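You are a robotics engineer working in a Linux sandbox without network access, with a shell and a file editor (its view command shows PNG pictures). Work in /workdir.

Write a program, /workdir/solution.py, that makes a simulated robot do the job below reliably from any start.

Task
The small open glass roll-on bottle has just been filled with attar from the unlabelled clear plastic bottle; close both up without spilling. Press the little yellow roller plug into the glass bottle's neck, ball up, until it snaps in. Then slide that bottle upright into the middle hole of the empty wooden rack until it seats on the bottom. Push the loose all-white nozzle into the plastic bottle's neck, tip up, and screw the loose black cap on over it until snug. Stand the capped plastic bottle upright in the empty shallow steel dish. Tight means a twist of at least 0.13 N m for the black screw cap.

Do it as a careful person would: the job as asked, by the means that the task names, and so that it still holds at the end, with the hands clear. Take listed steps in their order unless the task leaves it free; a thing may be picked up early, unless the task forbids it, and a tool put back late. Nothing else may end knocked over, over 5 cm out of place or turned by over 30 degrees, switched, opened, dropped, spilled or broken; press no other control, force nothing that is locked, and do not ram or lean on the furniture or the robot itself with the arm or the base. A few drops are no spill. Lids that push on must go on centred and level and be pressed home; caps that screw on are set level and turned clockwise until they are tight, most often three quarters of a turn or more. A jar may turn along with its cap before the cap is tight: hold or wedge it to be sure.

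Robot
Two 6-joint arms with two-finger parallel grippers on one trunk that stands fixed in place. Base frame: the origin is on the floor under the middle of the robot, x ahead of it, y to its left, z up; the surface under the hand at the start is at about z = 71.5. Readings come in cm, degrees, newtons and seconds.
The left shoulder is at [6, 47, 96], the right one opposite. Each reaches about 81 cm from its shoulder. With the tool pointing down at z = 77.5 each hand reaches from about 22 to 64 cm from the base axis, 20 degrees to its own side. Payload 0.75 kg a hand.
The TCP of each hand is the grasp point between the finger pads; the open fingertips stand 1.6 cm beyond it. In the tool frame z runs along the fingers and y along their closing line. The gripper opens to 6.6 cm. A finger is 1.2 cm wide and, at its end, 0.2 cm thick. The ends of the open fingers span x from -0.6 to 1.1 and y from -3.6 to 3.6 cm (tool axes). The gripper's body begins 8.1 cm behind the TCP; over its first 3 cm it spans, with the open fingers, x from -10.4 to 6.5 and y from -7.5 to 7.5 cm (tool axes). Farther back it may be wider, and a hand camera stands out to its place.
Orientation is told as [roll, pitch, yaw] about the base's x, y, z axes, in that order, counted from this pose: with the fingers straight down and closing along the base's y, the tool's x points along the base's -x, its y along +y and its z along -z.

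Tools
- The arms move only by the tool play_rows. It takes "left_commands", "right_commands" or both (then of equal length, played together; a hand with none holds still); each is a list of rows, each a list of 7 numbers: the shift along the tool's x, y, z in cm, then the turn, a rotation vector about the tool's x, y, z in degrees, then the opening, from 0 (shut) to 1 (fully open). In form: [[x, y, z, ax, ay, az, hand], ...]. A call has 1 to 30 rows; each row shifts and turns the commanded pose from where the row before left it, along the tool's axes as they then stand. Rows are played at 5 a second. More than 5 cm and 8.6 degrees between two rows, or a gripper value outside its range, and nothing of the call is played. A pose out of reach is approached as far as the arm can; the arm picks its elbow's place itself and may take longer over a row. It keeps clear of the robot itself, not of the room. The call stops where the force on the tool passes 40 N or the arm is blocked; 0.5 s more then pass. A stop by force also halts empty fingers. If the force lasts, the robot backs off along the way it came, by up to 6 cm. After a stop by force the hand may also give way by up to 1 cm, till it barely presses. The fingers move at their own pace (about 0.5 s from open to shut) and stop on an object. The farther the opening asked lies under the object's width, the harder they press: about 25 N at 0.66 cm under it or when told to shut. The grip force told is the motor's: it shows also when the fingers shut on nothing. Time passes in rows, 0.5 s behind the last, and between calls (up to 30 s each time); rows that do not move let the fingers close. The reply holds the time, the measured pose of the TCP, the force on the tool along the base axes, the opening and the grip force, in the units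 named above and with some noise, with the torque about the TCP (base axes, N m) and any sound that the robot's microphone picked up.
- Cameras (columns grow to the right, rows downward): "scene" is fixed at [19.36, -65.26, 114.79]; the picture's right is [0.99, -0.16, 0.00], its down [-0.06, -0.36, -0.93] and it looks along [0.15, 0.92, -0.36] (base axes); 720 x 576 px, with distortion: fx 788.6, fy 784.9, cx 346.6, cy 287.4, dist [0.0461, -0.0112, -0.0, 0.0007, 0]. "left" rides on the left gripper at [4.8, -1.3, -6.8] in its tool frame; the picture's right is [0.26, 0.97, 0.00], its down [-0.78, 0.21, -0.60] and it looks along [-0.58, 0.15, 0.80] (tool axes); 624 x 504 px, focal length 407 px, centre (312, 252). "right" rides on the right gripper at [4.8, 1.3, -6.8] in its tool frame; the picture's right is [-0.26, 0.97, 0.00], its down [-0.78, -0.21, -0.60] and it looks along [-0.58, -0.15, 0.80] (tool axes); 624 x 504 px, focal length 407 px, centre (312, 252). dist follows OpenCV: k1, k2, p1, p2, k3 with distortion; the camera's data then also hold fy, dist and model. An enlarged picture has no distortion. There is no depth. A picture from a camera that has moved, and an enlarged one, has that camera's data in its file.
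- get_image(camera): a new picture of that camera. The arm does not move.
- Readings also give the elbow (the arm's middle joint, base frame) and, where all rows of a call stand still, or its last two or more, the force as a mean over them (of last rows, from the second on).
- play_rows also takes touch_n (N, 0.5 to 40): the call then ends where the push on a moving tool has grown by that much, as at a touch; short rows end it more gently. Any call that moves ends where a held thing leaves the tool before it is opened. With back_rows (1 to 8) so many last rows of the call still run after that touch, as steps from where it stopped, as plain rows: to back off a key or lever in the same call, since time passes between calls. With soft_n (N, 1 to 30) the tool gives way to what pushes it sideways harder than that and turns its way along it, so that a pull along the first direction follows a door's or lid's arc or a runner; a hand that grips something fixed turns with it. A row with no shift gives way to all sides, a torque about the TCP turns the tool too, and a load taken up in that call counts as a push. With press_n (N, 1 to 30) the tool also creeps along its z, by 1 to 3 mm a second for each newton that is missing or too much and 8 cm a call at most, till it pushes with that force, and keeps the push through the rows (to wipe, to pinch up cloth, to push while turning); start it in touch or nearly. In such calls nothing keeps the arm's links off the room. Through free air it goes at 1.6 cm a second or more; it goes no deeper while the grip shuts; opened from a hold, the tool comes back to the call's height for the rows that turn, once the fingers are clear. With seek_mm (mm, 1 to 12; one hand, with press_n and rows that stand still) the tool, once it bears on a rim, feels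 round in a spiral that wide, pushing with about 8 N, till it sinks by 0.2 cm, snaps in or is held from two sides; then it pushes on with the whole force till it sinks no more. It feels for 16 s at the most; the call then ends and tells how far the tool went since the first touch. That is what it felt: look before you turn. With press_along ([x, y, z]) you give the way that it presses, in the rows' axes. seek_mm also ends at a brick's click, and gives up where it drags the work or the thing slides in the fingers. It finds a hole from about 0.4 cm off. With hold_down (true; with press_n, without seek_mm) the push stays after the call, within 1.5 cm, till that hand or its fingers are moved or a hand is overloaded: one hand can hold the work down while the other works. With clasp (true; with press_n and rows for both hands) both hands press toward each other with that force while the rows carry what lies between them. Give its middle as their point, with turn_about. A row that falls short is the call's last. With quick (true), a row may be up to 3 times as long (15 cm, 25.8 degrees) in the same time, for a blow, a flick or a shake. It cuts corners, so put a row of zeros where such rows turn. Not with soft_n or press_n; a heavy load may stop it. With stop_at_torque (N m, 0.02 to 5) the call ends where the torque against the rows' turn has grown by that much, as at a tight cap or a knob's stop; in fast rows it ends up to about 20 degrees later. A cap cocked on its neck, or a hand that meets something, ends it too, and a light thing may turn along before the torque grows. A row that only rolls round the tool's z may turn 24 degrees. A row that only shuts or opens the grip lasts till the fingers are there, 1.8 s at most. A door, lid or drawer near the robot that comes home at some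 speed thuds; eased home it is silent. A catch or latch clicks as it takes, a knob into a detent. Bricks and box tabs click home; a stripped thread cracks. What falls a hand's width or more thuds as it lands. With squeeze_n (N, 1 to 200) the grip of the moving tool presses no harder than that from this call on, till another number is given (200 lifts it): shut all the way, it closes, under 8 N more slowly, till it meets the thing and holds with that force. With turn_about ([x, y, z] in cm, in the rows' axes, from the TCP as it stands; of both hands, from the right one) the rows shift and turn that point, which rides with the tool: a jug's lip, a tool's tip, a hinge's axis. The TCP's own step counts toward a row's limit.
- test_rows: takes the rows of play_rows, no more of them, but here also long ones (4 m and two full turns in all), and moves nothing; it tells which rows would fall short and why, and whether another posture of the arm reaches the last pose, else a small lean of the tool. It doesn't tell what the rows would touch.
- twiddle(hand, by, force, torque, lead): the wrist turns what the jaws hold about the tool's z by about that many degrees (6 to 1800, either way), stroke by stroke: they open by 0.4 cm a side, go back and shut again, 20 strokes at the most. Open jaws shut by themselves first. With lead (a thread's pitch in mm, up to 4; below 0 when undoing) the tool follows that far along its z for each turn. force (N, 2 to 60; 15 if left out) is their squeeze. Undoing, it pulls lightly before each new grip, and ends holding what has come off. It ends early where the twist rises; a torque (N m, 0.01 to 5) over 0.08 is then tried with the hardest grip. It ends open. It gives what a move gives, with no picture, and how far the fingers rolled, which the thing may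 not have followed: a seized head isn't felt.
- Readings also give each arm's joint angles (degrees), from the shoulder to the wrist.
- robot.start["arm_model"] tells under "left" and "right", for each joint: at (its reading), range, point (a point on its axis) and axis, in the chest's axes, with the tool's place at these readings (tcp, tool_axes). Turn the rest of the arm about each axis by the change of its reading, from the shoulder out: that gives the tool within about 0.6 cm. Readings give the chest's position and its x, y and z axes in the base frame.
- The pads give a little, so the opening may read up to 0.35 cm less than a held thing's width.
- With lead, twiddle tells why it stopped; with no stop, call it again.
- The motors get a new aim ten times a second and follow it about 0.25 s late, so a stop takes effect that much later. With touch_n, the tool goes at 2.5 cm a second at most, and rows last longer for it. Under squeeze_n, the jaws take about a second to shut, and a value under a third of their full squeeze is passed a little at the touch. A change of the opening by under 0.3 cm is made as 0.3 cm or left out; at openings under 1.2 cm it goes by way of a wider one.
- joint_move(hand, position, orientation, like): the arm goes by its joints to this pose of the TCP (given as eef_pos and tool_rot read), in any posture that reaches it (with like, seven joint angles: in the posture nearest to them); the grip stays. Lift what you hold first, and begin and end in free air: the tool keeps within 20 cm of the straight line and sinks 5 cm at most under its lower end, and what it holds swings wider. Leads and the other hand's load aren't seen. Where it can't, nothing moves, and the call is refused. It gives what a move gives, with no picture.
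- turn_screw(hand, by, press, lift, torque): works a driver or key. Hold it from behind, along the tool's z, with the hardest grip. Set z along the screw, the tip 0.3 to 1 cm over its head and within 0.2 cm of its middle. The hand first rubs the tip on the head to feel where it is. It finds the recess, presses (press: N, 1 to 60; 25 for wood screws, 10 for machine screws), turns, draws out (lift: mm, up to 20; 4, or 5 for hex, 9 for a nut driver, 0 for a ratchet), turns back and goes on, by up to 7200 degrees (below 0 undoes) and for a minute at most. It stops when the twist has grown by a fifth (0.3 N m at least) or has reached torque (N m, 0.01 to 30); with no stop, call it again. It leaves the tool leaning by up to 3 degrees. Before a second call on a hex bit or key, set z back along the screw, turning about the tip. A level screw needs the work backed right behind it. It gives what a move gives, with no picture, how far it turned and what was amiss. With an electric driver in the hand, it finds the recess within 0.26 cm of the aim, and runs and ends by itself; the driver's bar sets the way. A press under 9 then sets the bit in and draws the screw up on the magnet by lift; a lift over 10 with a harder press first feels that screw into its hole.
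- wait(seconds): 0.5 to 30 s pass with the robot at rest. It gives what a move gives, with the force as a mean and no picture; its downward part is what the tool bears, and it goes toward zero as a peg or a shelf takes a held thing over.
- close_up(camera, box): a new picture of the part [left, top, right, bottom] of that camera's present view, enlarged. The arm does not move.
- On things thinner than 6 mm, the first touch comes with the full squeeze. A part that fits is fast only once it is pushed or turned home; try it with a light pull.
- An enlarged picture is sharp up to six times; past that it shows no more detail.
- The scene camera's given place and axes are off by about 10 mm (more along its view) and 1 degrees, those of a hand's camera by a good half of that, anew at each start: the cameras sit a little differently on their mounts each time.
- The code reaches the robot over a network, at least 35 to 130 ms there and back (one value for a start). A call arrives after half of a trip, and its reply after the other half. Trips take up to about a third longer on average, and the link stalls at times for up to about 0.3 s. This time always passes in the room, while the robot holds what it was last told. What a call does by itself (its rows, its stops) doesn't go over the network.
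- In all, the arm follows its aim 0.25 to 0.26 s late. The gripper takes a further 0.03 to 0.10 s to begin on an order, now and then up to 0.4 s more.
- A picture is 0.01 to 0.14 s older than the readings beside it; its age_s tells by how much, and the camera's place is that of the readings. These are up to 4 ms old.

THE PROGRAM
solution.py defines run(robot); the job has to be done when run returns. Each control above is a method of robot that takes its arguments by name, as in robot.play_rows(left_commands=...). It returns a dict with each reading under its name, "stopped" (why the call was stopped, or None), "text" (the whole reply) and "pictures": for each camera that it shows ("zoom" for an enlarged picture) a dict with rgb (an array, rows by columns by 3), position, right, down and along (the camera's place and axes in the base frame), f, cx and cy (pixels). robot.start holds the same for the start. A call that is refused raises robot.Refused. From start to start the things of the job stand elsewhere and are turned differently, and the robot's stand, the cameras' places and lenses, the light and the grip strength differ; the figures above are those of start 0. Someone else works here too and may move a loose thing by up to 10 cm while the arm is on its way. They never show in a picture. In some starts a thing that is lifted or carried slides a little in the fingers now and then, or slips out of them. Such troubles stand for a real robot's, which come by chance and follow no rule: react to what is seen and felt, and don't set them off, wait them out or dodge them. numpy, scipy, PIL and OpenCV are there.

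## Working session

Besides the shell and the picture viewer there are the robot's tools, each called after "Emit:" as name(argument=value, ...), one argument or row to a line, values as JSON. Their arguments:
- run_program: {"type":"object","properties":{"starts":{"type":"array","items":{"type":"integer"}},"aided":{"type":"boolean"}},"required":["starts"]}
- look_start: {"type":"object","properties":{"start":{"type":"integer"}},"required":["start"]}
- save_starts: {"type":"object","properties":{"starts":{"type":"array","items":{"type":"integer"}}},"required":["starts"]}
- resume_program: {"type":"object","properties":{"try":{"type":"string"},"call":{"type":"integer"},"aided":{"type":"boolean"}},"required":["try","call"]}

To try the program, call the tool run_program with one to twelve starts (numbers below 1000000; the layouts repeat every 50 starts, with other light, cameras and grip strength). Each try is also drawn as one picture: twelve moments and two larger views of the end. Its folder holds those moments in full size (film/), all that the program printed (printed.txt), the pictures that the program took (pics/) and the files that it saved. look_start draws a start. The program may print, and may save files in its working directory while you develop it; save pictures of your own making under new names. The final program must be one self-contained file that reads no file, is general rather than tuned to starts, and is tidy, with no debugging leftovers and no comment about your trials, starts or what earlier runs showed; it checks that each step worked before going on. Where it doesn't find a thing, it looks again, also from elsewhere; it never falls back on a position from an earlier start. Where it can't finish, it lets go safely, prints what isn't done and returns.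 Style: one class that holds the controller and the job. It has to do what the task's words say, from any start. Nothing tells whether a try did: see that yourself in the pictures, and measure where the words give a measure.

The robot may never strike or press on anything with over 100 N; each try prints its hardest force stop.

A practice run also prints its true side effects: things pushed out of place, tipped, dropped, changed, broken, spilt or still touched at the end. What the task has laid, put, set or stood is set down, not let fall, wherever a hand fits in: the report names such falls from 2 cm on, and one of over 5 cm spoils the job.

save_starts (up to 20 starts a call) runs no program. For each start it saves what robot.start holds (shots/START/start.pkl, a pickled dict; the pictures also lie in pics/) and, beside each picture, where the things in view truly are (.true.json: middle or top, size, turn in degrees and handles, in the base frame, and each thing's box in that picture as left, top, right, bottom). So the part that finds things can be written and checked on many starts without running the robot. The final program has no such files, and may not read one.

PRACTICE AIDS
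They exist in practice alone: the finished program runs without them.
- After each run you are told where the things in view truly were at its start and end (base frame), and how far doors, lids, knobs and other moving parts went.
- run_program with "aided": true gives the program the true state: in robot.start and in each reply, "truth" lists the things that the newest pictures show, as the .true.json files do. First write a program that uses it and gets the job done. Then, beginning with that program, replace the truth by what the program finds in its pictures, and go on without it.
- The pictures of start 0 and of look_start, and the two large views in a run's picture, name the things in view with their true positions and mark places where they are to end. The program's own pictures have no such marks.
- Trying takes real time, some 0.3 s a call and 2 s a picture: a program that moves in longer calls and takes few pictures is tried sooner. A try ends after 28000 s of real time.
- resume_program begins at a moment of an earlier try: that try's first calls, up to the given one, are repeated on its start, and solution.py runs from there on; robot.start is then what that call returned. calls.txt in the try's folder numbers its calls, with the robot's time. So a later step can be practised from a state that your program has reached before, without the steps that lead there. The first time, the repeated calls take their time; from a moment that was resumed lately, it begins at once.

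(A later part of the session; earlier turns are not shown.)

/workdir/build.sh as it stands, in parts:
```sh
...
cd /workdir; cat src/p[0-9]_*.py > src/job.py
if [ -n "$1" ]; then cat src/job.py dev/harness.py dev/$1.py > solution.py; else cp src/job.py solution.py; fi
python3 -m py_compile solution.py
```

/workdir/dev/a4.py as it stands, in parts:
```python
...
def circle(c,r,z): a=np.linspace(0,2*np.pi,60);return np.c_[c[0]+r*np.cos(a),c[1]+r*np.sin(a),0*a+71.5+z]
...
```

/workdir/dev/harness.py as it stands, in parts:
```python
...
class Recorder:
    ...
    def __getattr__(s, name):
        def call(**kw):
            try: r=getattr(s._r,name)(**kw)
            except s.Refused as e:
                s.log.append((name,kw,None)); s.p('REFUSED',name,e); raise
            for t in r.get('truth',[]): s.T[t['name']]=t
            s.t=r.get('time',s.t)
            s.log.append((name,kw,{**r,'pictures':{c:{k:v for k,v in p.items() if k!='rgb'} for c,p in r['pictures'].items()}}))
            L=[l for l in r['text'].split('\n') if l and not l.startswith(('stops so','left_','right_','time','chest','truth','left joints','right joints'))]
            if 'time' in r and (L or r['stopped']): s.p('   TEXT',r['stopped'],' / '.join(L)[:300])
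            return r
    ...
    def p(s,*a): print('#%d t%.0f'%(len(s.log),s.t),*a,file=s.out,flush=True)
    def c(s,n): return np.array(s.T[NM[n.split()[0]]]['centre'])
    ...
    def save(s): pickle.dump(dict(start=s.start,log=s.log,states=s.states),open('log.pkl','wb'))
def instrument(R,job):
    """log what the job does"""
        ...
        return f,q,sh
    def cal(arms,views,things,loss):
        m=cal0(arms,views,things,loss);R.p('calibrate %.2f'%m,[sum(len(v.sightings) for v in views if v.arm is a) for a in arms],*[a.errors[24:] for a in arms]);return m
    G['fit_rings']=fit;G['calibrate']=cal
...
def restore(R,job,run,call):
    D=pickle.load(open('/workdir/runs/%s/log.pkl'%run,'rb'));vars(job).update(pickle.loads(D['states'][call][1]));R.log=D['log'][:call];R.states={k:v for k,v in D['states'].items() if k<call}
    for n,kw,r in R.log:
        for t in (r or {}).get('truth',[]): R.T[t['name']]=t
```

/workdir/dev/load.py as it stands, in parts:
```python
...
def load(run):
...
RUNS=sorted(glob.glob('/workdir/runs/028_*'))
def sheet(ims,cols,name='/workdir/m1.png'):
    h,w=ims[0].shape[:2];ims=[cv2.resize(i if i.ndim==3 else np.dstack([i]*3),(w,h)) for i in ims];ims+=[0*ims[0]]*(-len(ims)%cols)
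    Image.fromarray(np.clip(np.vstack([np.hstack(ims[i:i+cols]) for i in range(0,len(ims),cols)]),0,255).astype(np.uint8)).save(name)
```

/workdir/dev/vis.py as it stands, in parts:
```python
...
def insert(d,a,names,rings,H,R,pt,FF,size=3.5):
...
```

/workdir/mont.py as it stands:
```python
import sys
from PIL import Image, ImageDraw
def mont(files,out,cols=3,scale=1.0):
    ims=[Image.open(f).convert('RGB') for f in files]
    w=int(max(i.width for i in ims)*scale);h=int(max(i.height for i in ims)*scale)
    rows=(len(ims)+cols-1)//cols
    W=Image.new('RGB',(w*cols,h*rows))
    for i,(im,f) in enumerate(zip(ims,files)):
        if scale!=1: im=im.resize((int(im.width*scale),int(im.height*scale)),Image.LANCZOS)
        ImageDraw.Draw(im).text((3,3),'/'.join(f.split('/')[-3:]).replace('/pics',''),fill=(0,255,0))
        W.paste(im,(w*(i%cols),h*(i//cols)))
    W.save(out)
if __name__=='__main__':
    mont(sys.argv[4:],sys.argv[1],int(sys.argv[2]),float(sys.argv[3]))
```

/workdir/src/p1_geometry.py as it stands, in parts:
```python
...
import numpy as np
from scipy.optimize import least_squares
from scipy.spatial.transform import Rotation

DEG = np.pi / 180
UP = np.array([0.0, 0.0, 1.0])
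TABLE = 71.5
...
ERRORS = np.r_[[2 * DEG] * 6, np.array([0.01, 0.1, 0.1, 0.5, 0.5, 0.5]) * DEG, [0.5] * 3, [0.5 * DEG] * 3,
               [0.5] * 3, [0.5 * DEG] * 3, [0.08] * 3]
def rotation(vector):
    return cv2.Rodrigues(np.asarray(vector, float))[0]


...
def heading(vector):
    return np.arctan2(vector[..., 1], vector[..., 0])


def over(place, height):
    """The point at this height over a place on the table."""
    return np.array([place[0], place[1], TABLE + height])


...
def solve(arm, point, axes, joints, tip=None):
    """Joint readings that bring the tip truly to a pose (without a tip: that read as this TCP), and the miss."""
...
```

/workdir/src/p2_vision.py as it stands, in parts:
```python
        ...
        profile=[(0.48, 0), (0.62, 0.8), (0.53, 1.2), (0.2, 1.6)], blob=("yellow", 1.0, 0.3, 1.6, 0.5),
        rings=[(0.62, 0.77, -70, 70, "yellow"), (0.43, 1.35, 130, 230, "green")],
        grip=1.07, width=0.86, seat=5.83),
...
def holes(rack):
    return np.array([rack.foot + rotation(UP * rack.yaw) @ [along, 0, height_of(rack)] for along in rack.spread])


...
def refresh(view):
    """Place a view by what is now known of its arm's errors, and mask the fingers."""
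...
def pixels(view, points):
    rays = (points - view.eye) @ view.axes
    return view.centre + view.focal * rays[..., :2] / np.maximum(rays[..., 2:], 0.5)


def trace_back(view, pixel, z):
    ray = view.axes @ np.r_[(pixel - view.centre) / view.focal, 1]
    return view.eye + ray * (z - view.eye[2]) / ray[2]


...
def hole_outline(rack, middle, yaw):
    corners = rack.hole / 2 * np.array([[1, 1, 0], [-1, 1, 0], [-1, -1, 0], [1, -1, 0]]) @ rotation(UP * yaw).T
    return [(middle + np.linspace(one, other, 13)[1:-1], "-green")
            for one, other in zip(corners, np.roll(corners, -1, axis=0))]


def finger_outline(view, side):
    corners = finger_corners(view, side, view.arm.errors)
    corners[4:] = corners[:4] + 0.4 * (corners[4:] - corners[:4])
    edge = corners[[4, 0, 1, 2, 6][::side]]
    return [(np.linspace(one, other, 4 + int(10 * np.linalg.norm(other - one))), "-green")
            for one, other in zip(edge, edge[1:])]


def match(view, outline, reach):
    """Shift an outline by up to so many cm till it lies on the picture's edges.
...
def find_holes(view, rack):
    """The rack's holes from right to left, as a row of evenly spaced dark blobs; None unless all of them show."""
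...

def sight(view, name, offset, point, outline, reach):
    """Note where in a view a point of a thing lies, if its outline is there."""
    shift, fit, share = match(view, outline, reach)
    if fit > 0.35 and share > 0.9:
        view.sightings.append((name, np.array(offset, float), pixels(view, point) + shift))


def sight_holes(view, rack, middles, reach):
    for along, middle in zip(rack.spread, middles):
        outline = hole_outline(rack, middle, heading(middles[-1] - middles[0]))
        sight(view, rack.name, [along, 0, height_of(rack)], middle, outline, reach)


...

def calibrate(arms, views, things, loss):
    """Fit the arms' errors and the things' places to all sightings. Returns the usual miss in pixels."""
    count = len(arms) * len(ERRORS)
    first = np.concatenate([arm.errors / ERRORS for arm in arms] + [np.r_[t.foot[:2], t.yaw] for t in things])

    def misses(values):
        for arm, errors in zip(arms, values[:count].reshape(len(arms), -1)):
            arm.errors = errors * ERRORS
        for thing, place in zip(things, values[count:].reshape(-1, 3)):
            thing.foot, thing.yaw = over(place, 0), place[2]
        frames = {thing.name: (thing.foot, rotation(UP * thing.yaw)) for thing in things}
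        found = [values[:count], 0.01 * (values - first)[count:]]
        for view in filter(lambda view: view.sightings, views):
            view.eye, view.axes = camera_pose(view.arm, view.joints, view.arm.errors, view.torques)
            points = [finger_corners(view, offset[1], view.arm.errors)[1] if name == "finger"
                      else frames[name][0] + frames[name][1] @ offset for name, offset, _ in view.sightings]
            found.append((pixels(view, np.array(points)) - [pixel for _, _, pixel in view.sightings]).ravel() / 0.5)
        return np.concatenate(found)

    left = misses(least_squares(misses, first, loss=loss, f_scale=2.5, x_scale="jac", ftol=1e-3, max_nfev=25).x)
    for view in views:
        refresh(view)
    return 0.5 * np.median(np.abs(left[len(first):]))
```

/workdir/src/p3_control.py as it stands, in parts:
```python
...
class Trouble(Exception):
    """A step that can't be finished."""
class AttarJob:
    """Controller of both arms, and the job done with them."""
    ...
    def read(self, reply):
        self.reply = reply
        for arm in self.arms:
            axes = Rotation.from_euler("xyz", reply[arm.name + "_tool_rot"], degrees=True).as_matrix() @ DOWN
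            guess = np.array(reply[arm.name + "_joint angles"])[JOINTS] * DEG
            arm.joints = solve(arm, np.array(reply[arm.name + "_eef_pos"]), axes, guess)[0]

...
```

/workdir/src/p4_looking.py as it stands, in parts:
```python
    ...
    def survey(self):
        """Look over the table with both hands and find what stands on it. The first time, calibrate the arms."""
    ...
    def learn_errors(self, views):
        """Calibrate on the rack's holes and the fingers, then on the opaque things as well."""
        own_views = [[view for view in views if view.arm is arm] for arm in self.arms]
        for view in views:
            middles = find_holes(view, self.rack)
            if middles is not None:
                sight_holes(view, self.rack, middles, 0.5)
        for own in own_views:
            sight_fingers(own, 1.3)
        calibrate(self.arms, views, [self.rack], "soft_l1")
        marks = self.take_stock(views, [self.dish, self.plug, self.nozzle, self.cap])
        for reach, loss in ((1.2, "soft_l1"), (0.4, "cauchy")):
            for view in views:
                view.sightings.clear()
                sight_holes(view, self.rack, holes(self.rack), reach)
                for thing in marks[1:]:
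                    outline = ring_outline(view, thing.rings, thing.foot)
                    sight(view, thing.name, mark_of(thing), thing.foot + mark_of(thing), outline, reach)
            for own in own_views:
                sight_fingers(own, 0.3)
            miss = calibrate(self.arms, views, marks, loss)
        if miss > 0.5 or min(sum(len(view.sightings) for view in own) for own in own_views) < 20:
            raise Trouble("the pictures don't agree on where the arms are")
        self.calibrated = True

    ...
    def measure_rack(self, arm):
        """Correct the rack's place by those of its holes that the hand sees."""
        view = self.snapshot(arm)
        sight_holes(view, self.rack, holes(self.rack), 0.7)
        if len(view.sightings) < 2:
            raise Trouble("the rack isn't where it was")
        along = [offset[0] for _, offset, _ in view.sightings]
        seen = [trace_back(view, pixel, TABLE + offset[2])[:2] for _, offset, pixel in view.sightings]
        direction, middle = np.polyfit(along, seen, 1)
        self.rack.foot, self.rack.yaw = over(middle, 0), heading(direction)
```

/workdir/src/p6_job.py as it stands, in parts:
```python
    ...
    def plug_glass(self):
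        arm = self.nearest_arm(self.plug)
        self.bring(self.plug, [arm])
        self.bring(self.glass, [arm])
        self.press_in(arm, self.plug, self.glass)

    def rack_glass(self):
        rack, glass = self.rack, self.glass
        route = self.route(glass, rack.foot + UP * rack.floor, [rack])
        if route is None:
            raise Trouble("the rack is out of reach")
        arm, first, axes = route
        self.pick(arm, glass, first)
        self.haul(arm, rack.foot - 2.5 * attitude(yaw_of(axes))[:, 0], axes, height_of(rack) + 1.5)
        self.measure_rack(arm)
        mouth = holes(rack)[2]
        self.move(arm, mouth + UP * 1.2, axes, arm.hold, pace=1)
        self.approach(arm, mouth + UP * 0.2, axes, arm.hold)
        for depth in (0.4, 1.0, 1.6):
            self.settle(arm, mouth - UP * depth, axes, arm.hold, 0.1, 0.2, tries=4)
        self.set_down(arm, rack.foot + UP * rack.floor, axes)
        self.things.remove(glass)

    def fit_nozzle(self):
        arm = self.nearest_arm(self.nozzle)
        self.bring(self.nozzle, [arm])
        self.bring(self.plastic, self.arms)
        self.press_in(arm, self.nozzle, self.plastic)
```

Emit:
run_program(
  starts=[2,0],
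  aided=true,
)

```text
start 2: the program ran to its end; ended at 184 s after 135 calls; force stops 0; side effects: vial is still touched; vial does not stay where it was left; vial/roller does not stay where it was left; picture: runs/029_start2/film.png
truly, at the start (base frame, cm): roller plug middle [38.0, 11.0, 72.3], turned -90.0 degrees; roll-on bottle middle [31.4, 4.3, 74.8], turned -174.0 degrees; third rack hole top [48.0, 11.0, 72.3], turned -90.0 degrees; plain plastic bottle middle [28.3, -2.3, 76.1], turned 171.0 degrees; steel drip dish middle [44.1, -6.0, 72.4], turned 89.0 degrees; black screw cap middle [33.0, -11.0, 72.8], turned -90.0 degrees; white nozzle middle [33.0, 15.0, 72.6], turned -90.0 degrees; tester card middle [53.0, -14.0, 71.5], turned -95.0 degrees; small glass beaker middle [54.0, -28.0, 74.4], turned -90.0 degrees; bottle rack middle [48.0, 11.0, 73.0], turned -90.0 degrees; small steel funnel middle [64.0, -23.5, 73.5], turned -90.0 degrees
truly, at the end (base frame, cm): roller plug middle [46.2, 9.6, 82.7], turned -158.0 degrees; roll-on bottle middle [46.2, 9.6, 79.4], turned 135.0 degrees; third rack hole top [48.0, 11.0, 72.3], turned -90.0 degrees; plain plastic bottle middle [28.3, -2.3, 76.1], turned 171.0 degrees; steel drip dish middle [44.1, -6.0, 72.4], turned 89.0 degrees; bottle rack middle [48.0, 11.0, 73.0], turned -90.0 degrees; white nozzle middle [33.0, 15.0, 72.6], turned -90.0 degrees; felt pen middle [51.4, 26.1, 71.9], turned 8.0 degrees; syringe plunger middle [58.4, 25.3, 72.4], slid to -0.0 (shut 0.0, open 5.8); black screw cap middle [33.0, -11.0, 72.8], turned -90.0 degrees; tester card middle [53.0, -14.0, 71.5], turned -95.0 degrees; tester card middle [31.0, -50.0, 71.5], turned -90.0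 degrees; sponge middle [56.0, -39.5, 72.8]; small glass beaker middle [54.0, -28.0, 74.4], turned -90.0 degrees; kitchen scale tare button middle [49.9, -61.0, 73.4], slid to -0.0 (shut 0.0, open 0.2); small steel funnel middle [64.0, -23.5, 73.5], turned -90.0 degrees
truly, parts that move: syringe plunger slides from 0 (shut) to 58 (open) mm: -0 at the start, -0 to -0 on the way, -0 at the end; kitchen scale tare button slides from 0 (shut) to 2 (open) mm: -0 at the start, -0 to -0 on the way, -0 at the end
the rack isn't where it was

start 0: the program ran to its end; ended at 165 s after 122 calls; force stops 0; side effects: none; picture: runs/029_start0/film.png
truly, at the start (base frame, cm): roller plug middle [43.0, 11.0, 72.3], turned -90.0 degrees; roll-on bottle middle [44.4, 16.1, 74.8], turned 35.0 degrees; third rack hole top [53.0, 11.0, 72.3], turned -90.0 degrees; plain plastic bottle middle [30.7, 6.2, 76.1], turned 74.0 degrees; steel drip dish middle [49.5, -6.0, 72.4], turned -90.0 degrees; black screw cap middle [38.0, -11.0, 72.8], turned -90.0 degrees; white nozzle middle [38.0, 15.0, 72.6], turned -90.0 degrees; bottle rack middle [53.0, 11.0, 73.0], turned -90.0 degrees; tester card middle [58.0, -14.0, 71.5], turned -95.0 degrees; felt pen middle [56.4, 26.1, 71.9], turned 8.0 degrees; syringe middle [63.5, 27.2, 72.4], turned -96.0 degrees; syringe plunger middle [63.4, 25.4, 72.4], slid to -0.0 (shut 0.0, open 5.8); gold cap middle [55.0, 50.2, 73.0], turned -90.0 degrees; small glass beaker middle [59.0, -28.0, 74.4], turned -90.0 degrees; gold cap middle [57.5, 51.0, 73.0], turned -90.0 degrees; gold cap middle [56.0, 53.1, 73.0], turned -90.0 degrees
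truly, at the end (base frame, cm): roller plug middle [44.4, 16.1, 78.2], turned 148.0 degrees; roll-on bottle middle [44.4, 16.1, 74.8], turned 36.0 degrees; plain plastic bottle middle [30.7, 6.2, 76.1], turned 74.0 degrees; steel drip dish middle [49.5, -6.0, 72.4], turned -90.0 degrees; bottle rack middle [53.0, 11.0, 73.0], turned -90.0 degrees; white nozzle middle [38.0, 15.0, 72.6], turned -90.0 degrees; black screw cap middle [38.0, -11.0, 72.8], turned -90.0 degrees; tester card middle [36.0, -50.0, 71.5], turned -90.0 degrees; tester card middle [58.0, -14.0, 71.5], turned -95.0 degrees; kitchen scale tare button middle [54.9, -61.0, 73.4], slid to -0.0 (shut 0.0, open 0.2); sponge middle [61.0, -39.5, 72.8]; small glass beaker middle [59.0, -28.0, 74.4], turned -90.0 degrees
truly, parts that move: syringe plunger slides from 0 (shut) to 58 (open) mm: -0 at the start, -0 to -0 on the way, -0 at the end; kitchen scale tare button slides from 0 (shut) to 2 (open) mm: -0 at the start, -0 to -0 on the way, -0 at the end
the glass bottle isn't where it was
```

```bash
cd /workdir && cut -c1-210 runs/029_start2/o.txt; cut -c1-210 runs/029_start0/o.txt | tail -32; python3 mont.py m1.png 6 0.5 runs/029_start2/v*.jpg runs/029_start0/v*.jpg
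```

```text
#0 t0 survey
#78 t104 calibrate 0.26 [12, 25] [ 0.04 -0.06 -0.  ] [0.46 2.02 0.05]
#78 t104 stock dish [1.53 0.59] plug [2.05 0.8 ] nozz [2.22 0.86] cap [1.17 1.  ]
#78 t104 calibrate 0.25 [48, 39] [ 0.09  0.03 -0.02] [ 0.07 -0.02 -0.06]
#78 t104 calibrate 0.21 [48, 48] [ 0.11  0.02 -0.01] [ 0.08 -0.02  0.04]
#78 t104 stock dish [-0.49 -0.51] plug [-0.21 -0.42] nozz [-0.14 -0.32] cap [-0.54 -0.31] plas [-0.47 -0.18] glas [-0.34 -0.27]
#78 t104 plug_glass
#78 t104 pick left plug yaw-49/lean0
#83 t125    measure plug [37.69 10.6  71.5 ] moved [-0.1   0.02  0.  ] fit 0.52 share 1.00 plug[38.0, 11.0, 72.3]/0
#86 t128    measure plug [37.63 10.6  71.5 ] moved [-0.06 -0.    0.  ] fit 0.76 share 1.00 plug[38.0, 11.0, 72.3]/0
#88 t130   /settle True [37.6  10.59 73.23]  w2.90 F[10.3, -11.1, -7.8]
#91 t133   /settle True [37.68 10.57 72.54]  w2.90 F[-8.0, 9.9, 4.0]
#91 t133   /approach True [37.68 10.57 72.54]  w2.90 F[-8.0, 9.9, 4.0]
#93 t134    measure plug [37.63 10.58 71.5 ] moved [ 0.   -0.02  0.  ] fit 0.50 share 1.00 plug[38.0, 11.0, 72.3]/0
#95 t136 enter left glass bottle yaw-60/lean0 0.30
#95 t136 haul left [32.17  2.13 71.5 ] yaw-60/lean0 9.10
#99 t142    measure glass bottle [30.93  4.02 71.5 ] moved [-0.13 -0.02  0.  ] fit 0.53 share 1.00 glas[31.4, 4.3, 74.8]/0
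#102 t144    measure glass bottle [30.9   4.01 71.5 ] moved [-0.03 -0.    0.  ] fit 0.61 share 1.00 glas[31.4, 4.3, 74.8]/0
#105 t147   /settle True [30.91  4.05 78.51] hold[0.34 0.   2.72] plug[31.4, 4.3, 79.3]/1 w0.87 F[-1.9, 2.7, 4.5]
#106 t150     play enter [30.73  3.99 77.78] hold[0.34 0.   2.72] plug[31.2, 4.3, 78.6]/5 w0.87 F[-1.4, 1.0, 2.9]
#107 t151     play press_in [30.69  4.04 77.43] hold[0.34 0.   2.72] plug[31.1, 4.3, 78.2]/1 w0.87 F[-0.1, -1.5, 12.0]
#108 t153    TEXT None heard: snap
#108 t153     play press_in [30.71  3.97 77.31] hold[0.34 0.   2.72] plug[31.1, 4.3, 78.1]/1 w0.87 F[0.5, -0.9, 18.8]
#109 t154     play release [30.7   3.95 77.31] hold[0.34 0.   2.72] plug[31.2, 4.2, 78.1]/1 w0.87 F[0.6, -2.2, -0.1]
#111 t156   /release  [30.61  4.09 80.2 ]  w2.87 F[-1.0, 0.8, -8.6]
#111 t156 rack_glass
#111 t156 pick left glass bottle yaw-90/lean0
#117 t163    measure glass bottle [30.66  4.06 71.5 ] moved [-0.23  0.05  0.  ] fit 0.71 share 1.00 glas[31.0, 4.3, 74.8]/0
#120 t166    measure glass bottle [30.65  4.08 71.5 ] moved [-0.01  0.02  0.  ] fit 0.71 share 1.00 glas[31.0, 4.3, 74.8]/0
#121 t167   /settle True [30.68  4.12 76.45]  w3.68 F[1.6, -3.2, 5.8]
#126 t172   /settle True [30.61  4.12 75.45]  w3.68 F[-4.9, 9.8, 2.8]
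#126 t172   /approach True [30.61  4.12 75.45]  w3.68 F[-4.9, 9.8, 2.8]
#128 t173    measure glass bottle [30.62  4.09 71.5 ] moved [-0.03  0.    0.  ] fit 0.45 share 1.00 glas[31.0, 4.3, 74.8]/0
#130 t175 haul left [45.72  9.08 71.5 ] yaw-146/lean0 4.60
#135 t184 );job.fit_nozzle();R.states[len(R.log)]=('end',pickle.dumps({k:v for k,v in vars(job).items() if k not in('robot','reply') and not callable(v)}))
                                  ~~~~~~~~~~~~~~^^
  File "solution.py", line 996, in g
    try: r=f(*a,**k)
           ~^^^^^^^^
  File "solution.py", line 926, in rack_glass
    self.measure_rack(arm)
    ~~~~~~~~~~~~~~~~~^^^^^
  File "solution.py", line 996, in g
    try: r=f(*a,**k)
           ~^^^^^^^^
  File "solution.py", line 737, in measure_rack
    raise Trouble("the rack isn't where it was")
<run_path>.Trouble: the rack isn't where it was

#94 t126   /settle True [43.55 10.98 72.52]  w2.90 F[-6.3, 6.4, 3.2]
#94 t126   /approach True [43.55 10.98 72.52]  w2.90 F[-6.3, 6.4, 3.2]
#96 t127    measure plug [43.54 10.94 71.5 ] moved [-0.02 -0.03  0.  ] fit 0.67 share 1.00 plug[43.0, 11.0, 72.3]/0
#98 t129 enter left glass bottle yaw-38/lean0 0.30
#98 t129 haul left [46.64 14.74 71.5 ] yaw-38/lean0 9.10
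#102 t136    measure glass bottle [44.92 16.07 71.5 ] moved [ 0.   -0.04  0.  ] fit 0.58 share 1.00 glas[44.4, 16.1, 74.8]/0
#105 t138    measure glass bottle [44.9  16.09 71.5 ] moved [-0.03  0.02  0.  ] fit 0.61 share 1.00 glas[44.4, 16.1, 74.8]/0
#112 t144   /settle True [44.87 16.09 78.44] hold[0.27 0.   2.7 ] plug[44.2, 16.2, 79.2]/1 w0.88 F[-5.8, 3.1, -6.4]
#113 t146    TEXT stopped in row 5 (left hand): the held thing left the tool; the commanded pose is now the measured one stopped in row 5 (left hand): the held thing left the tool; the commanded pose is now the
#113 t146     play enter [45.04 16.05 77.89] hold[0.27 0.   2.7 ] plug[44.4, 16.1, 78.2]/0 w0.00 F[-5.5, 3.5, -0.9]
#114 t149     play enter [45.14 15.76 77.92] hold[0.27 0.   2.7 ] plug[44.5, 15.9, 78.2]/2 w0.00 F[8.2, -7.1, 3.3]
#115 t152     play enter [45.05 15.98 77.89] hold[0.27 0.   2.7 ] plug[44.4, 16.0, 78.2]/0 w0.00 F[11.4, -9.3, 2.1]
#116 t155     play enter [44.95 16.01 77.9 ] hold[0.27 0.   2.7 ] plug[44.3, 16.1, 78.2]/0 w0.00 F[1.8, -2.9, 1.1]
#117 t158     play enter [44.83 16.12 77.91] hold[0.27 0.   2.7 ] plug[44.2, 16.2, 78.2]/1 w0.00 F[11.3, -9.2, 2.0]
#118 t161     play enter [44.77 16.12 77.92] hold[0.27 0.   2.7 ] plug[44.2, 16.2, 78.2]/2 w0.00 F[3.1, -2.1, 0.8]
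#122 t165    measure glass bottle [44.85 16.01 71.5 ] moved [-0.05 -0.08  0.  ] fit 0.17 share 1.00 glas[44.4, 16.1, 74.8]/0
#122 t165 File "solution.py", line 893, in press_in
    self.enter(arm, bottle, axes, 0.3)
    ~~~~~~~~~~^^^^^^^^^^^^^^^^^^^^^^^^
  File "solution.py", line 996, in g
    try: r=f(*a,**k)
           ~^^^^^^^^
  File "solution.py", line 870, in enter
    bottle.foot = self.measure(arm, bottle, bottle.foot, 0.4)
                  ~~~~~~~~~~~~^^^^^^^^^^^^^^^^^^^^^^^^^^^^^^^
  File "solution.py", line 996, in g
    try: r=f(*a,**k)
           ~^^^^^^^^
  File "solution.py", line 729, in measure
    raise Trouble(f"the {thing.name} isn't where it was")
<run_path>.Trouble: the glass bottle isn't where it was
```

View /workdir/m1.png

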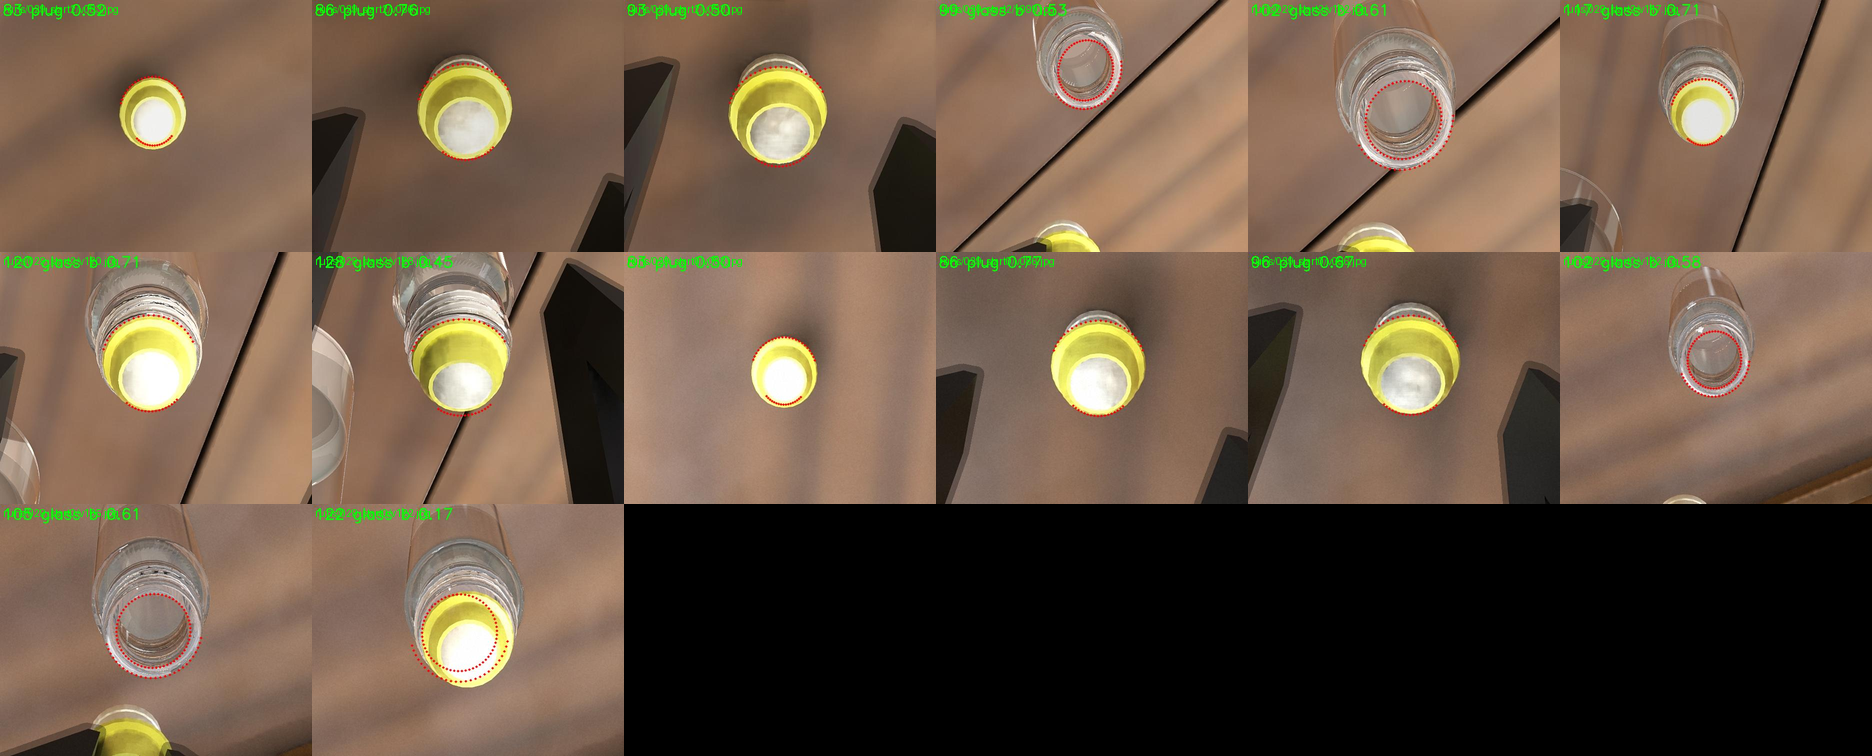

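```bash
cd /workdir; head -14 runs/029_start0/o.txt | cut -c1-200; ls runs/029_start2/pics | tail -3; python3 - <<'EOF'
import pickle,numpy as np
D=pickle.load(open('runs/029_start0/log.pkl','rb'))
for i in range(96,114):
    n,kw,r=D['log'][i]
    if 'time' in r: print(i+1,n,r['time'],r['left_eef_pos'],r['left_grip_width'],r['left_gripper_force'],[ (t['centre'],t['tilt']) for t in r['truth'] if t['name']=='roller plug'])
print(D['log'][112][2]['text'][:600]); print(np.round(D['log'][112][1]['left_commands'],2))
EOF
python3 - <<'EOF'
import sys; sys.path.insert(0,'/workdir/dev')
from load import *
R,job,V=load('/workdir/runs/029_start2')
L=[v for v in V if v.arm is job.left and v.kind=='get_image']
b=np.percentile([v.rgb for v in L[:9]],70,axis=0).astype(np.uint8).copy()
for s in(-1,1):
    for pts,_ in finger_outline(L[0],s):
        for u in pixels(L[0],pts): cv2.circle(b,tuple(u.astype(int)),2,(255,0,0),-1)
sheet([b,V[-1].rgb],2)
EOF
```

```text
#0 t0 survey
#78 t96 calibrate 0.05 [17, 27] [-0.01  0.01  0.  ] [ 0.01  0.01 -0.  ]
#78 t96 stock dish [ 0.31 -0.15] plug [ 0.38 -0.15] nozz [ 0.4  -0.09] cap [ 0.37 -0.17]
#78 t96 calibrate 0.11 [47, 54] [-0.   -0.08  0.01] [0.05 0.04 0.03]
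#78 t96 calibrate 0.10 [46, 54] [-0.01 -0.07  0.01] [0.04 0.04 0.02]
#78 t96 stock dish [ 0.58 -0.04] plug [ 0.56 -0.04] nozz [ 0.57 -0.01] cap [ 0.58 -0.05] plas [ 0.5  -0.06] glas [0.52 0.01]
#78 t96 plug_glass
#78 t96 pick left plug yaw76/lean0
#83 t116    measure plug [43.57 10.97 71.5 ] moved [0.01 0.01 0.  ] fit 0.50 share 1.00 plug[43.0, 11.0, 72.3]/0
#86 t119    measure plug [43.56 10.97 71.5 ] moved [-0.01  0.01  0.  ] fit 0.77 share 1.00 plug[43.0, 11.0, 72.3]/0
#88 t121   /settle True [43.56 10.98 73.2 ]  w2.90 F[-2.4, 1.7, 2.3]
#94 t126   /settle True [43.55 10.98 72.52]  w2.90 F[-6.3, 6.4, 3.2]
#94 t126   /approach True [43.55 10.98 72.52]  w2.90 F[-6.3, 6.4, 3.2]
#96 t127    measure plug [43.54 10.94 71.5 ] moved [-0.02 -0.03  0.  ] fit 0.67 share 1.00 plug[43.0, 11.0, 72.3]/0
152_zoom.png
160_left.json
160_left.png
97 play_rows 127.8 [43.16, 11.67, 74.32] 0.88 24.9 [([43.0, 11.0, 72.3], 0)]
98 wait 128.9 [43.17, 11.67, 74.32] 0.88 25.1 [([43.0, 10.9, 72.3], 0)]
99 play_rows 131.1 [43.06, 11.76, 83.06] 0.88 25.2 [([42.9, 11.0, 81.0], 0)]
100 play_rows 135.3 [46.27, 14.83, 83.61] 0.88 25.2 [([45.9, 14.8, 81.6], 0)]
101 wait 136.4 [46.29, 14.83, 83.62] 0.88 24.5 [([46.0, 14.8, 81.6], 0)]
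103 play_rows 137.4 [45.65, 15.29, 81.77] 0.88 24.8 [([45.3, 15.2, 79.8], 0)]
104 wait 138.5 [45.63, 15.32, 81.69] 0.88 25.1 [([45.3, 15.3, 79.7], 0)]
106 play_rows 139.5 [44.59, 16.3, 81.94] 0.88 24.9 [([44.3, 16.3, 79.9], 0)]
107 play_rows 140.5 [44.51, 16.32, 81.44] 0.88 24.9 [([44.2, 16.3, 79.4], 1)]
108 play_rows 141.3 [44.52, 16.32, 81.14] 0.88 25.1 [([44.2, 16.3, 79.2], 1)]
109 play_rows 142.1 [44.6, 16.18, 81.19] 0.88 24.6 [([44.3, 16.1, 79.2], 0)]
110 play_rows 142.9 [44.69, 16.24, 81.21] 0.88 25.1 [([44.3, 16.2, 79.2], 0)]
111 play_rows 143.6 [44.63, 16.14, 81.22] 0.88 24.8 [([44.3, 16.1, 79.2], 0)]
112 play_rows 144.4 [44.6, 16.24, 81.26] 0.88 24.8 [([44.2, 16.2, 79.2], 1)]
113 play_rows 146.1 [44.8, 16.27, 80.71] 0.0 19.7 [([44.4, 16.1, 78.2], 0)]
114 play_rows 149.2 [44.83, 15.95, 80.73] 0.0 19.5 [([44.5, 15.9, 78.2], 2)]
time: 146.1
left_eef_pos: [44.8, 16.27, 80.71]
left_tool_rot: [-1.4, 2.3, -20.3]
left_wrist_force: [-5.5, 3.5, -0.9]
left_moment: [-0.31, -0.37, 0.01]
left_grip_width: 0.0
left_gripper_force: 19.7
left_joint angles: [37.6, 40.0, 0.0, 78.8, 2.3, 63.1, 16.2]
left_elbow: [24.88, 32.5, 115.1]
right_eef_pos: [28.34, -42.0, 98.17]
right_tool_rot: [0.4, -2.3, -0.1]
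right_wrist_force: [0.9, 0.7, 0.6]
right_moment: [0.01, 0.01, 0.03]
right_grip_width: 6.6
right_gripper_force: 0.0
right_joint angles: [12.8, -24.3, 0.0, 129.1, -0.1, 72.9, 12.8]
right_elbow: [-0.71, -48.49, 125.82]
left joints allow a tur
[[ 0.29  0.13  1.98 -0.15  1.31 -7.24  0.  ]
 [-0.    0.04 -0.   -0.   -0.   -7.    0.  ]
 [-0.    0.04 -0.    0.   -0.   -7.    0.  ]
 [ 0.01 -0.04  0.   -0.    0.    7.    0.  ]
 [ 0.01 -0.04  0.    0.    0.    7.    0.  ]
 [ 0.01 -0.04  0.    0.   -0.    7.    0.  ]
 [ 0.01 -0.04  0.   -0.    0.    7.    0.  ]
 [ 0.01 -0.04  0.   -0.    0.    7.    0.  ]
 [ 0.01 -0.04  0.   -0.    0.    7.    0.  ]
 [-0.    0.04 -0.    0.   -0.   -7.    0.  ]
 [-0.    0.04 -0.    0.   -0.   -7.    0.  ]
 [-0.    0.04 -0.    0.   -0.   -7.    0.  ]]
```

View /workdir/m1.png

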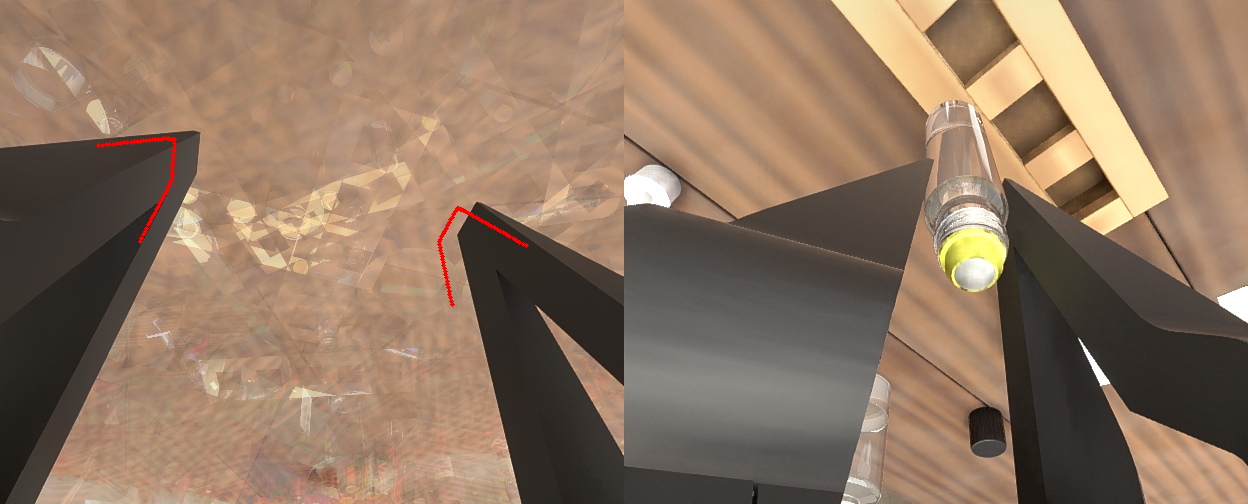

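```bash
cd /workdir && cat > dev/t7.py <<'EOF'
from load import *
def state(run,name):
    D=pickle.load(open(run+'/log.pkl','rb'));return [pickle.loads(b) for k,(n,b) in sorted(D['states'].items()) if n==name][0]
if __name__=='__main__':
    run='/workdir/runs/029_start2'
    R,job,V=load(run)
    for a in job.arms:
        L=[v for v in V if v.arm is a and v.kind=='get_image'][:9]
        b=SimpleNamespace(**vars(L[0]));b.rgb=np.percentile([v.rgb for v in L],70,axis=0);b.clear=np.ones_like(b.clear)
        for s in(-1,1): print(a.name,s,match(b,finger_outline(b,s),1.3))
    S=state(run,'rack_glass');job.left.errors=S['left'].errors;print(job.left.errors/ERRORS);v=refresh(V[-1]);rack=S['rack'];print(rack.foot,rack.yaw)
    for m in holes(rack): print(pixels(v,m),match(v,hole_outline(rack,m,rack.yaw),.7))
    R,job,V=load(run);V=V[:18];job.rack.foot=over([48,11],0);job.rack.yaw=np.pi/2
    for v in V:
        h=find_holes(v,job.rack);print(v.arm.name,None if h is None else (h[2],heading(h[4]-h[0])/DEG))
EOF
cd dev; python3 t7.py
```

```text
right -1 (array([-17.59, -11.11]), np.float64(0.6327970404373972), np.float64(1.0))
right 1 (array([ -7.79, -14.81]), np.float64(0.5716173272383841), np.float64(1.0))
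left -1 (array([25.11, -8.58]), np.float64(0.7197123745031524), np.float64(1.0))
left 1 (array([18.61, -8.46]), np.float64(0.7342709323816132), np.float64(1.0))
[ 0.24 -0.33  0.1   0.69 -0.34  0.03  0.    0.45 -0.71  7.29  0.95  0.01 -0.13  0.33 -0.41  0.08 -0.09 -0.06 -0.16 -1.11 -0.28 -0.5  -1.   -0.64  0.96 -0.3   0.47]
[47.79 10.48 71.5 ] 1.5556925845666114
[456.76 193.71] (array([ 0.16, -0.16]), np.float64(0.8131327452483), np.float64(0.675))
[407.72 124.74] (array([ 1.46, -0.7 ]), np.float64(0.7480484962463378), np.float64(1.0))
[345.68  37.49] (array([ 2.84, -0.52]), np.float64(0.7178844105113636), np.float64(0.825))
[264.69 -76.4 ] (array([0., 0.]), np.float64(0.0), np.float64(0.0))
[ 154.52 -231.34] (array([0., 0.]), 0.0, 0.0)
right (array([49.4, 14.2, 74.6]), np.float64(89.24615166692925))
right (array([48.8, 13.8, 74.6]), np.float64(90.0))
right None
right None
right None
right None
right None
right None
right None
left (array([48.4, 12.4, 74.6]), np.float64(88.38646106711883))
left (array([47.8,  8.8, 74.6]), np.float64(83.94580810588529))
left None
left None
left (array([47. , 12.4, 74.6]), np.float64(84.88268515002741))
left (array([48.4, 11.4, 74.6]), np.float64(91.6846843178963))
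left None
left (array([48. , 12. , 74.6]), np.float64(85.97173633351491))
left None
```

```bash
cd /workdir && python3 - <<'EOF'
s=open('src/p2_vision.py').read()
s=s.replace('def calibrate(arms, views, things, loss):','def calibrate(arms, views, things):')
a=s.index('    left = misses(least_squares')
s=s[:a]+'''    values = first
    for _ in range(12):
        now = misses(values)
        slopes = np.array([misses(values + nudge) - now for nudge in 1e-5 * np.eye(len(values))]).T / 1e-5
        weights = 1 / (1 + (now / max(2.0, 4 * np.median(np.abs(now[len(values):])))) ** 2)
        weights[:len(values)] = 1
        step = np.linalg.solve(slopes.T * weights @ slopes, -slopes.T * weights @ now)
        values = values + step
        if np.abs(step).max() < 0.02:
            break
    left = misses(values)[len(values):]
    for view in views:
        refresh(view)
    return 0.5 * np.median(np.abs(left))
'''
s=s.replace('found = [values[:count], 0.01 * (values - first)[count:]]','found = [values[:count], 0.1 * (values - first)[count:]]')
s=s.replace('''def sight(view, name, offset, point, outline, reach):''','''def sight(view, name, offset, point, outline, reach, least=0.9):''').replace('if fit > 0.35 and share > 0.9:','if fit > 0.35 and share > least:')
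s=s.replace('middle, outline, reach)\n','middle, outline, reach, 0.65)\n')
s=s.replace('(0.62, 0.77, -70, 70, "yellow")','(0.62, 0.77, -96, 96, "yellow")')
open('src/p2_vision.py','w').write(s)
s=open('src/p1_geometry.py').read()
s=s.replace('from scipy.optimize import least_squares\n','')
open('src/p1_geometry.py','w').write(s)
s=open('src/p4_looking.py').read()
s=s.replace(', [self.rack], "soft_l1")',', [self.rack])').replace('for reach, loss in ((1.2, "soft_l1"), (0.4, "cauchy")):','for reach in (1.2, 0.4):').replace('views, marks, loss)','views, marks)')
a=s.index('        if len(view.sightings) < 2:')
s=s[:a]+'''        if not view.sightings:
            raise Trouble("the rack isn't where it was")
        feet = [trace_back(view, pixel, TABLE + offset[2]) - rotation(UP * self.rack.yaw) @ offset
                for _, offset, pixel in view.sightings]
        self.rack.foot = np.median(feet, axis=0)
'''
open('src/p4_looking.py','w').write(s)
s=open('src/p6_job.py').read()
s=s.replace('rack.foot - 2.5 * attitude','rack.foot - 2.0 * attitude')
open('src/p6_job.py','w').write(s)
s=open('dev/harness.py').read()
s=s.replace('def cal(arms,views,things,loss):','def cal(arms,views,things):').replace('cal0(arms,views,things,loss)','cal0(arms,views,things)').replace("*[a.errors[24:] for a in arms])","*[a.errors[24:] for a in arms],'max sigma',[round(float(np.abs(a.errors/ERRORS).max()),1) for a in arms])")
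s=s.replace("'left joints','right joints'))]","'left joints','right joints'))]").replace("' / '.join(L)[:300])","' / '.join(L)[:160] if not r['stopped'] else '')")
s+='''
def resumed(robot,run,step):
    R=Recorder(robot);job=AttarJob.__new__(AttarJob);job.robot=R;job.reply=robot.start
    D=pickle.load(open('/workdir/runs/%s/log.pkl'%run,'rb'));call=[k for k,(n,b) in sorted(D['states'].items()) if n==step][0];R.start=D['start'];restore(R,job,run,call);instrument(R,job);return R,job
def mark(R,job,name): R.states[len(R.log)]=(name,pickle.dumps({k:v for k,v in vars(job).items() if k not in('robot','reply') and not callable(v)}))
def short_tb(): return ' < '.join('%s:%d'%(f.name,f.lineno) for f in traceback.extract_tb(__import__('sys').exc_info()[2])[::-1] if f.name!='g')
'''
open('dev/harness.py','w').write(s)
EOF
cat > dev/x_a.py <<'EOF'
def run(robot):
    R=Recorder(robot);job=AttarJob(R);instrument(R,job)
    try:
        job.survey();job.plug_glass();job.rack_glass();job.fit_nozzle();mark(R,job,'end')
    except Exception as e: R.p('FAIL',repr(e),short_tb());print(e)
    finally: R.save()
EOF
./build.sh x_a; cat > dev/t8.py <<'EOF'
from load import *
for r in (RUNS+sorted(glob.glob('/workdir/runs/029*')))[int(sys.argv[1])::2]:
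    R,job,V=load(r);V=[v for v in V if v.kind=='get_image'][:18];job.rack.foot=over(R.c('rack')+[2,-2,0],0);job.rack.yaw=np.pi/2+.1;out=[];c0=calibrate
    def cal(*a):
        m=c0(*a);out.append('%.2f'%m);return m
    J.calibrate=cal;t=time.time();job.learn_errors(V);J.calibrate=c0
    print(r[-8:],*out,[sum(len(v.sightings) for v in V if v.arm is a) for a in job.arms],*[a.errors[24:] for a in job.arms],[round(float(np.abs(a.errors/ERRORS).max()),1) for a in job.arms],job.rack.foot[:2]-R.c('rack')[:2],'%.0fs'%(time.time()-t))
EOF
cd dev; export OMP_NUM_THREADS=1; (python3 t8.py 0 > /tmp/a.txt 2>&1 & python3 t8.py 1 > /tmp/b.txt 2>&1; wait); cat /tmp/a.txt /tmp/b.txt
```

```text
start100 0.05 0.12 0.10 [49, 59] [ 0.05  0.1  -0.01] [ 0.15 -0.03  0.03] [1.7, 1.9] [0.48 0.12] 6s
start108 0.06 0.12 0.11 [44, 57] [-0.05  0.04  0.01] [ 0.07  0.   -0.  ] [2.4, 3.5] [-0.28 -0.06] 6s
start128 0.04 0.10 0.09 [47, 56] [0.11 0.02 0.04] [ 0.01 -0.08  0.02] [1.7, 1.9] [-0.18 -0.62] 5s
start135 0.04 0.12 0.11 [47, 59] [0.09 0.1  0.  ] [ 0.09 -0.08 -0.01] [1.6, 1.2] [-0.3  -0.07] 5s
start140 0.05 0.12 0.11 [50, 56] [-0.02 -0.   -0.02] [ 0.08 -0.02 -0.01] [1.9, 1.3] [ 0.4  -0.01] 5s
start145 0.04 0.13 0.13 [49, 58] [ 0.11  0.06 -0.01] [-0.01 -0.07 -0.03] [1.4, 1.5] [ 0.48 -0.19] 5s
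9_start0 0.04 0.11 0.10 [46, 55] [ 0.   -0.08  0.01] [0.04 0.03 0.03] [1.4, 1.6] [ 0.53 -0.02] 4s
start104 0.07 0.11 0.10 [53, 58] [-0.03  0.1  -0.03] [ 0.08 -0.06 -0.  ] [1.6, 1.7] [-0.27  0.63] 6s
start116 0.05 0.12 0.13 [52, 55] [-0.09  0.03 -0.05] [ 0.1  -0.02  0.06] [1.5, 1.7] [0.22 0.15] 5s
start129 0.06 0.14 0.13 [45, 58] [ 0.02  0.03 -0.01] [ 0.11 -0.09  0.05] [2.6, 1.7] [ 0.13 -0.71] 5s
start139 0.05 0.12 0.14 [45, 59] [ 0.04 -0.13 -0.01] [-0.03  0.05  0.02] [2.4, 1.3] [ 0.25 -0.29] 5s
start142 0.05 0.12 0.12 [50, 56] [-0.04 -0.08 -0.03] [0.08 0.09 0.05] [1.2, 1.6] [-0.12  0.28] 4s
start147 0.06 0.09 0.09 [52, 55] [-0.07  0.   -0.01] [ 0.11  0.06 -0.01] [1.8, 2.1] [0.59 0.16] 5s
9_start2 0.16 0.15 0.13 [51, 59] [ 0.09  0.02 -0.01] [ 0.02 -0.05  0.02] [1.9, 1.0] [-0.22 -0.6 ] 5s
```

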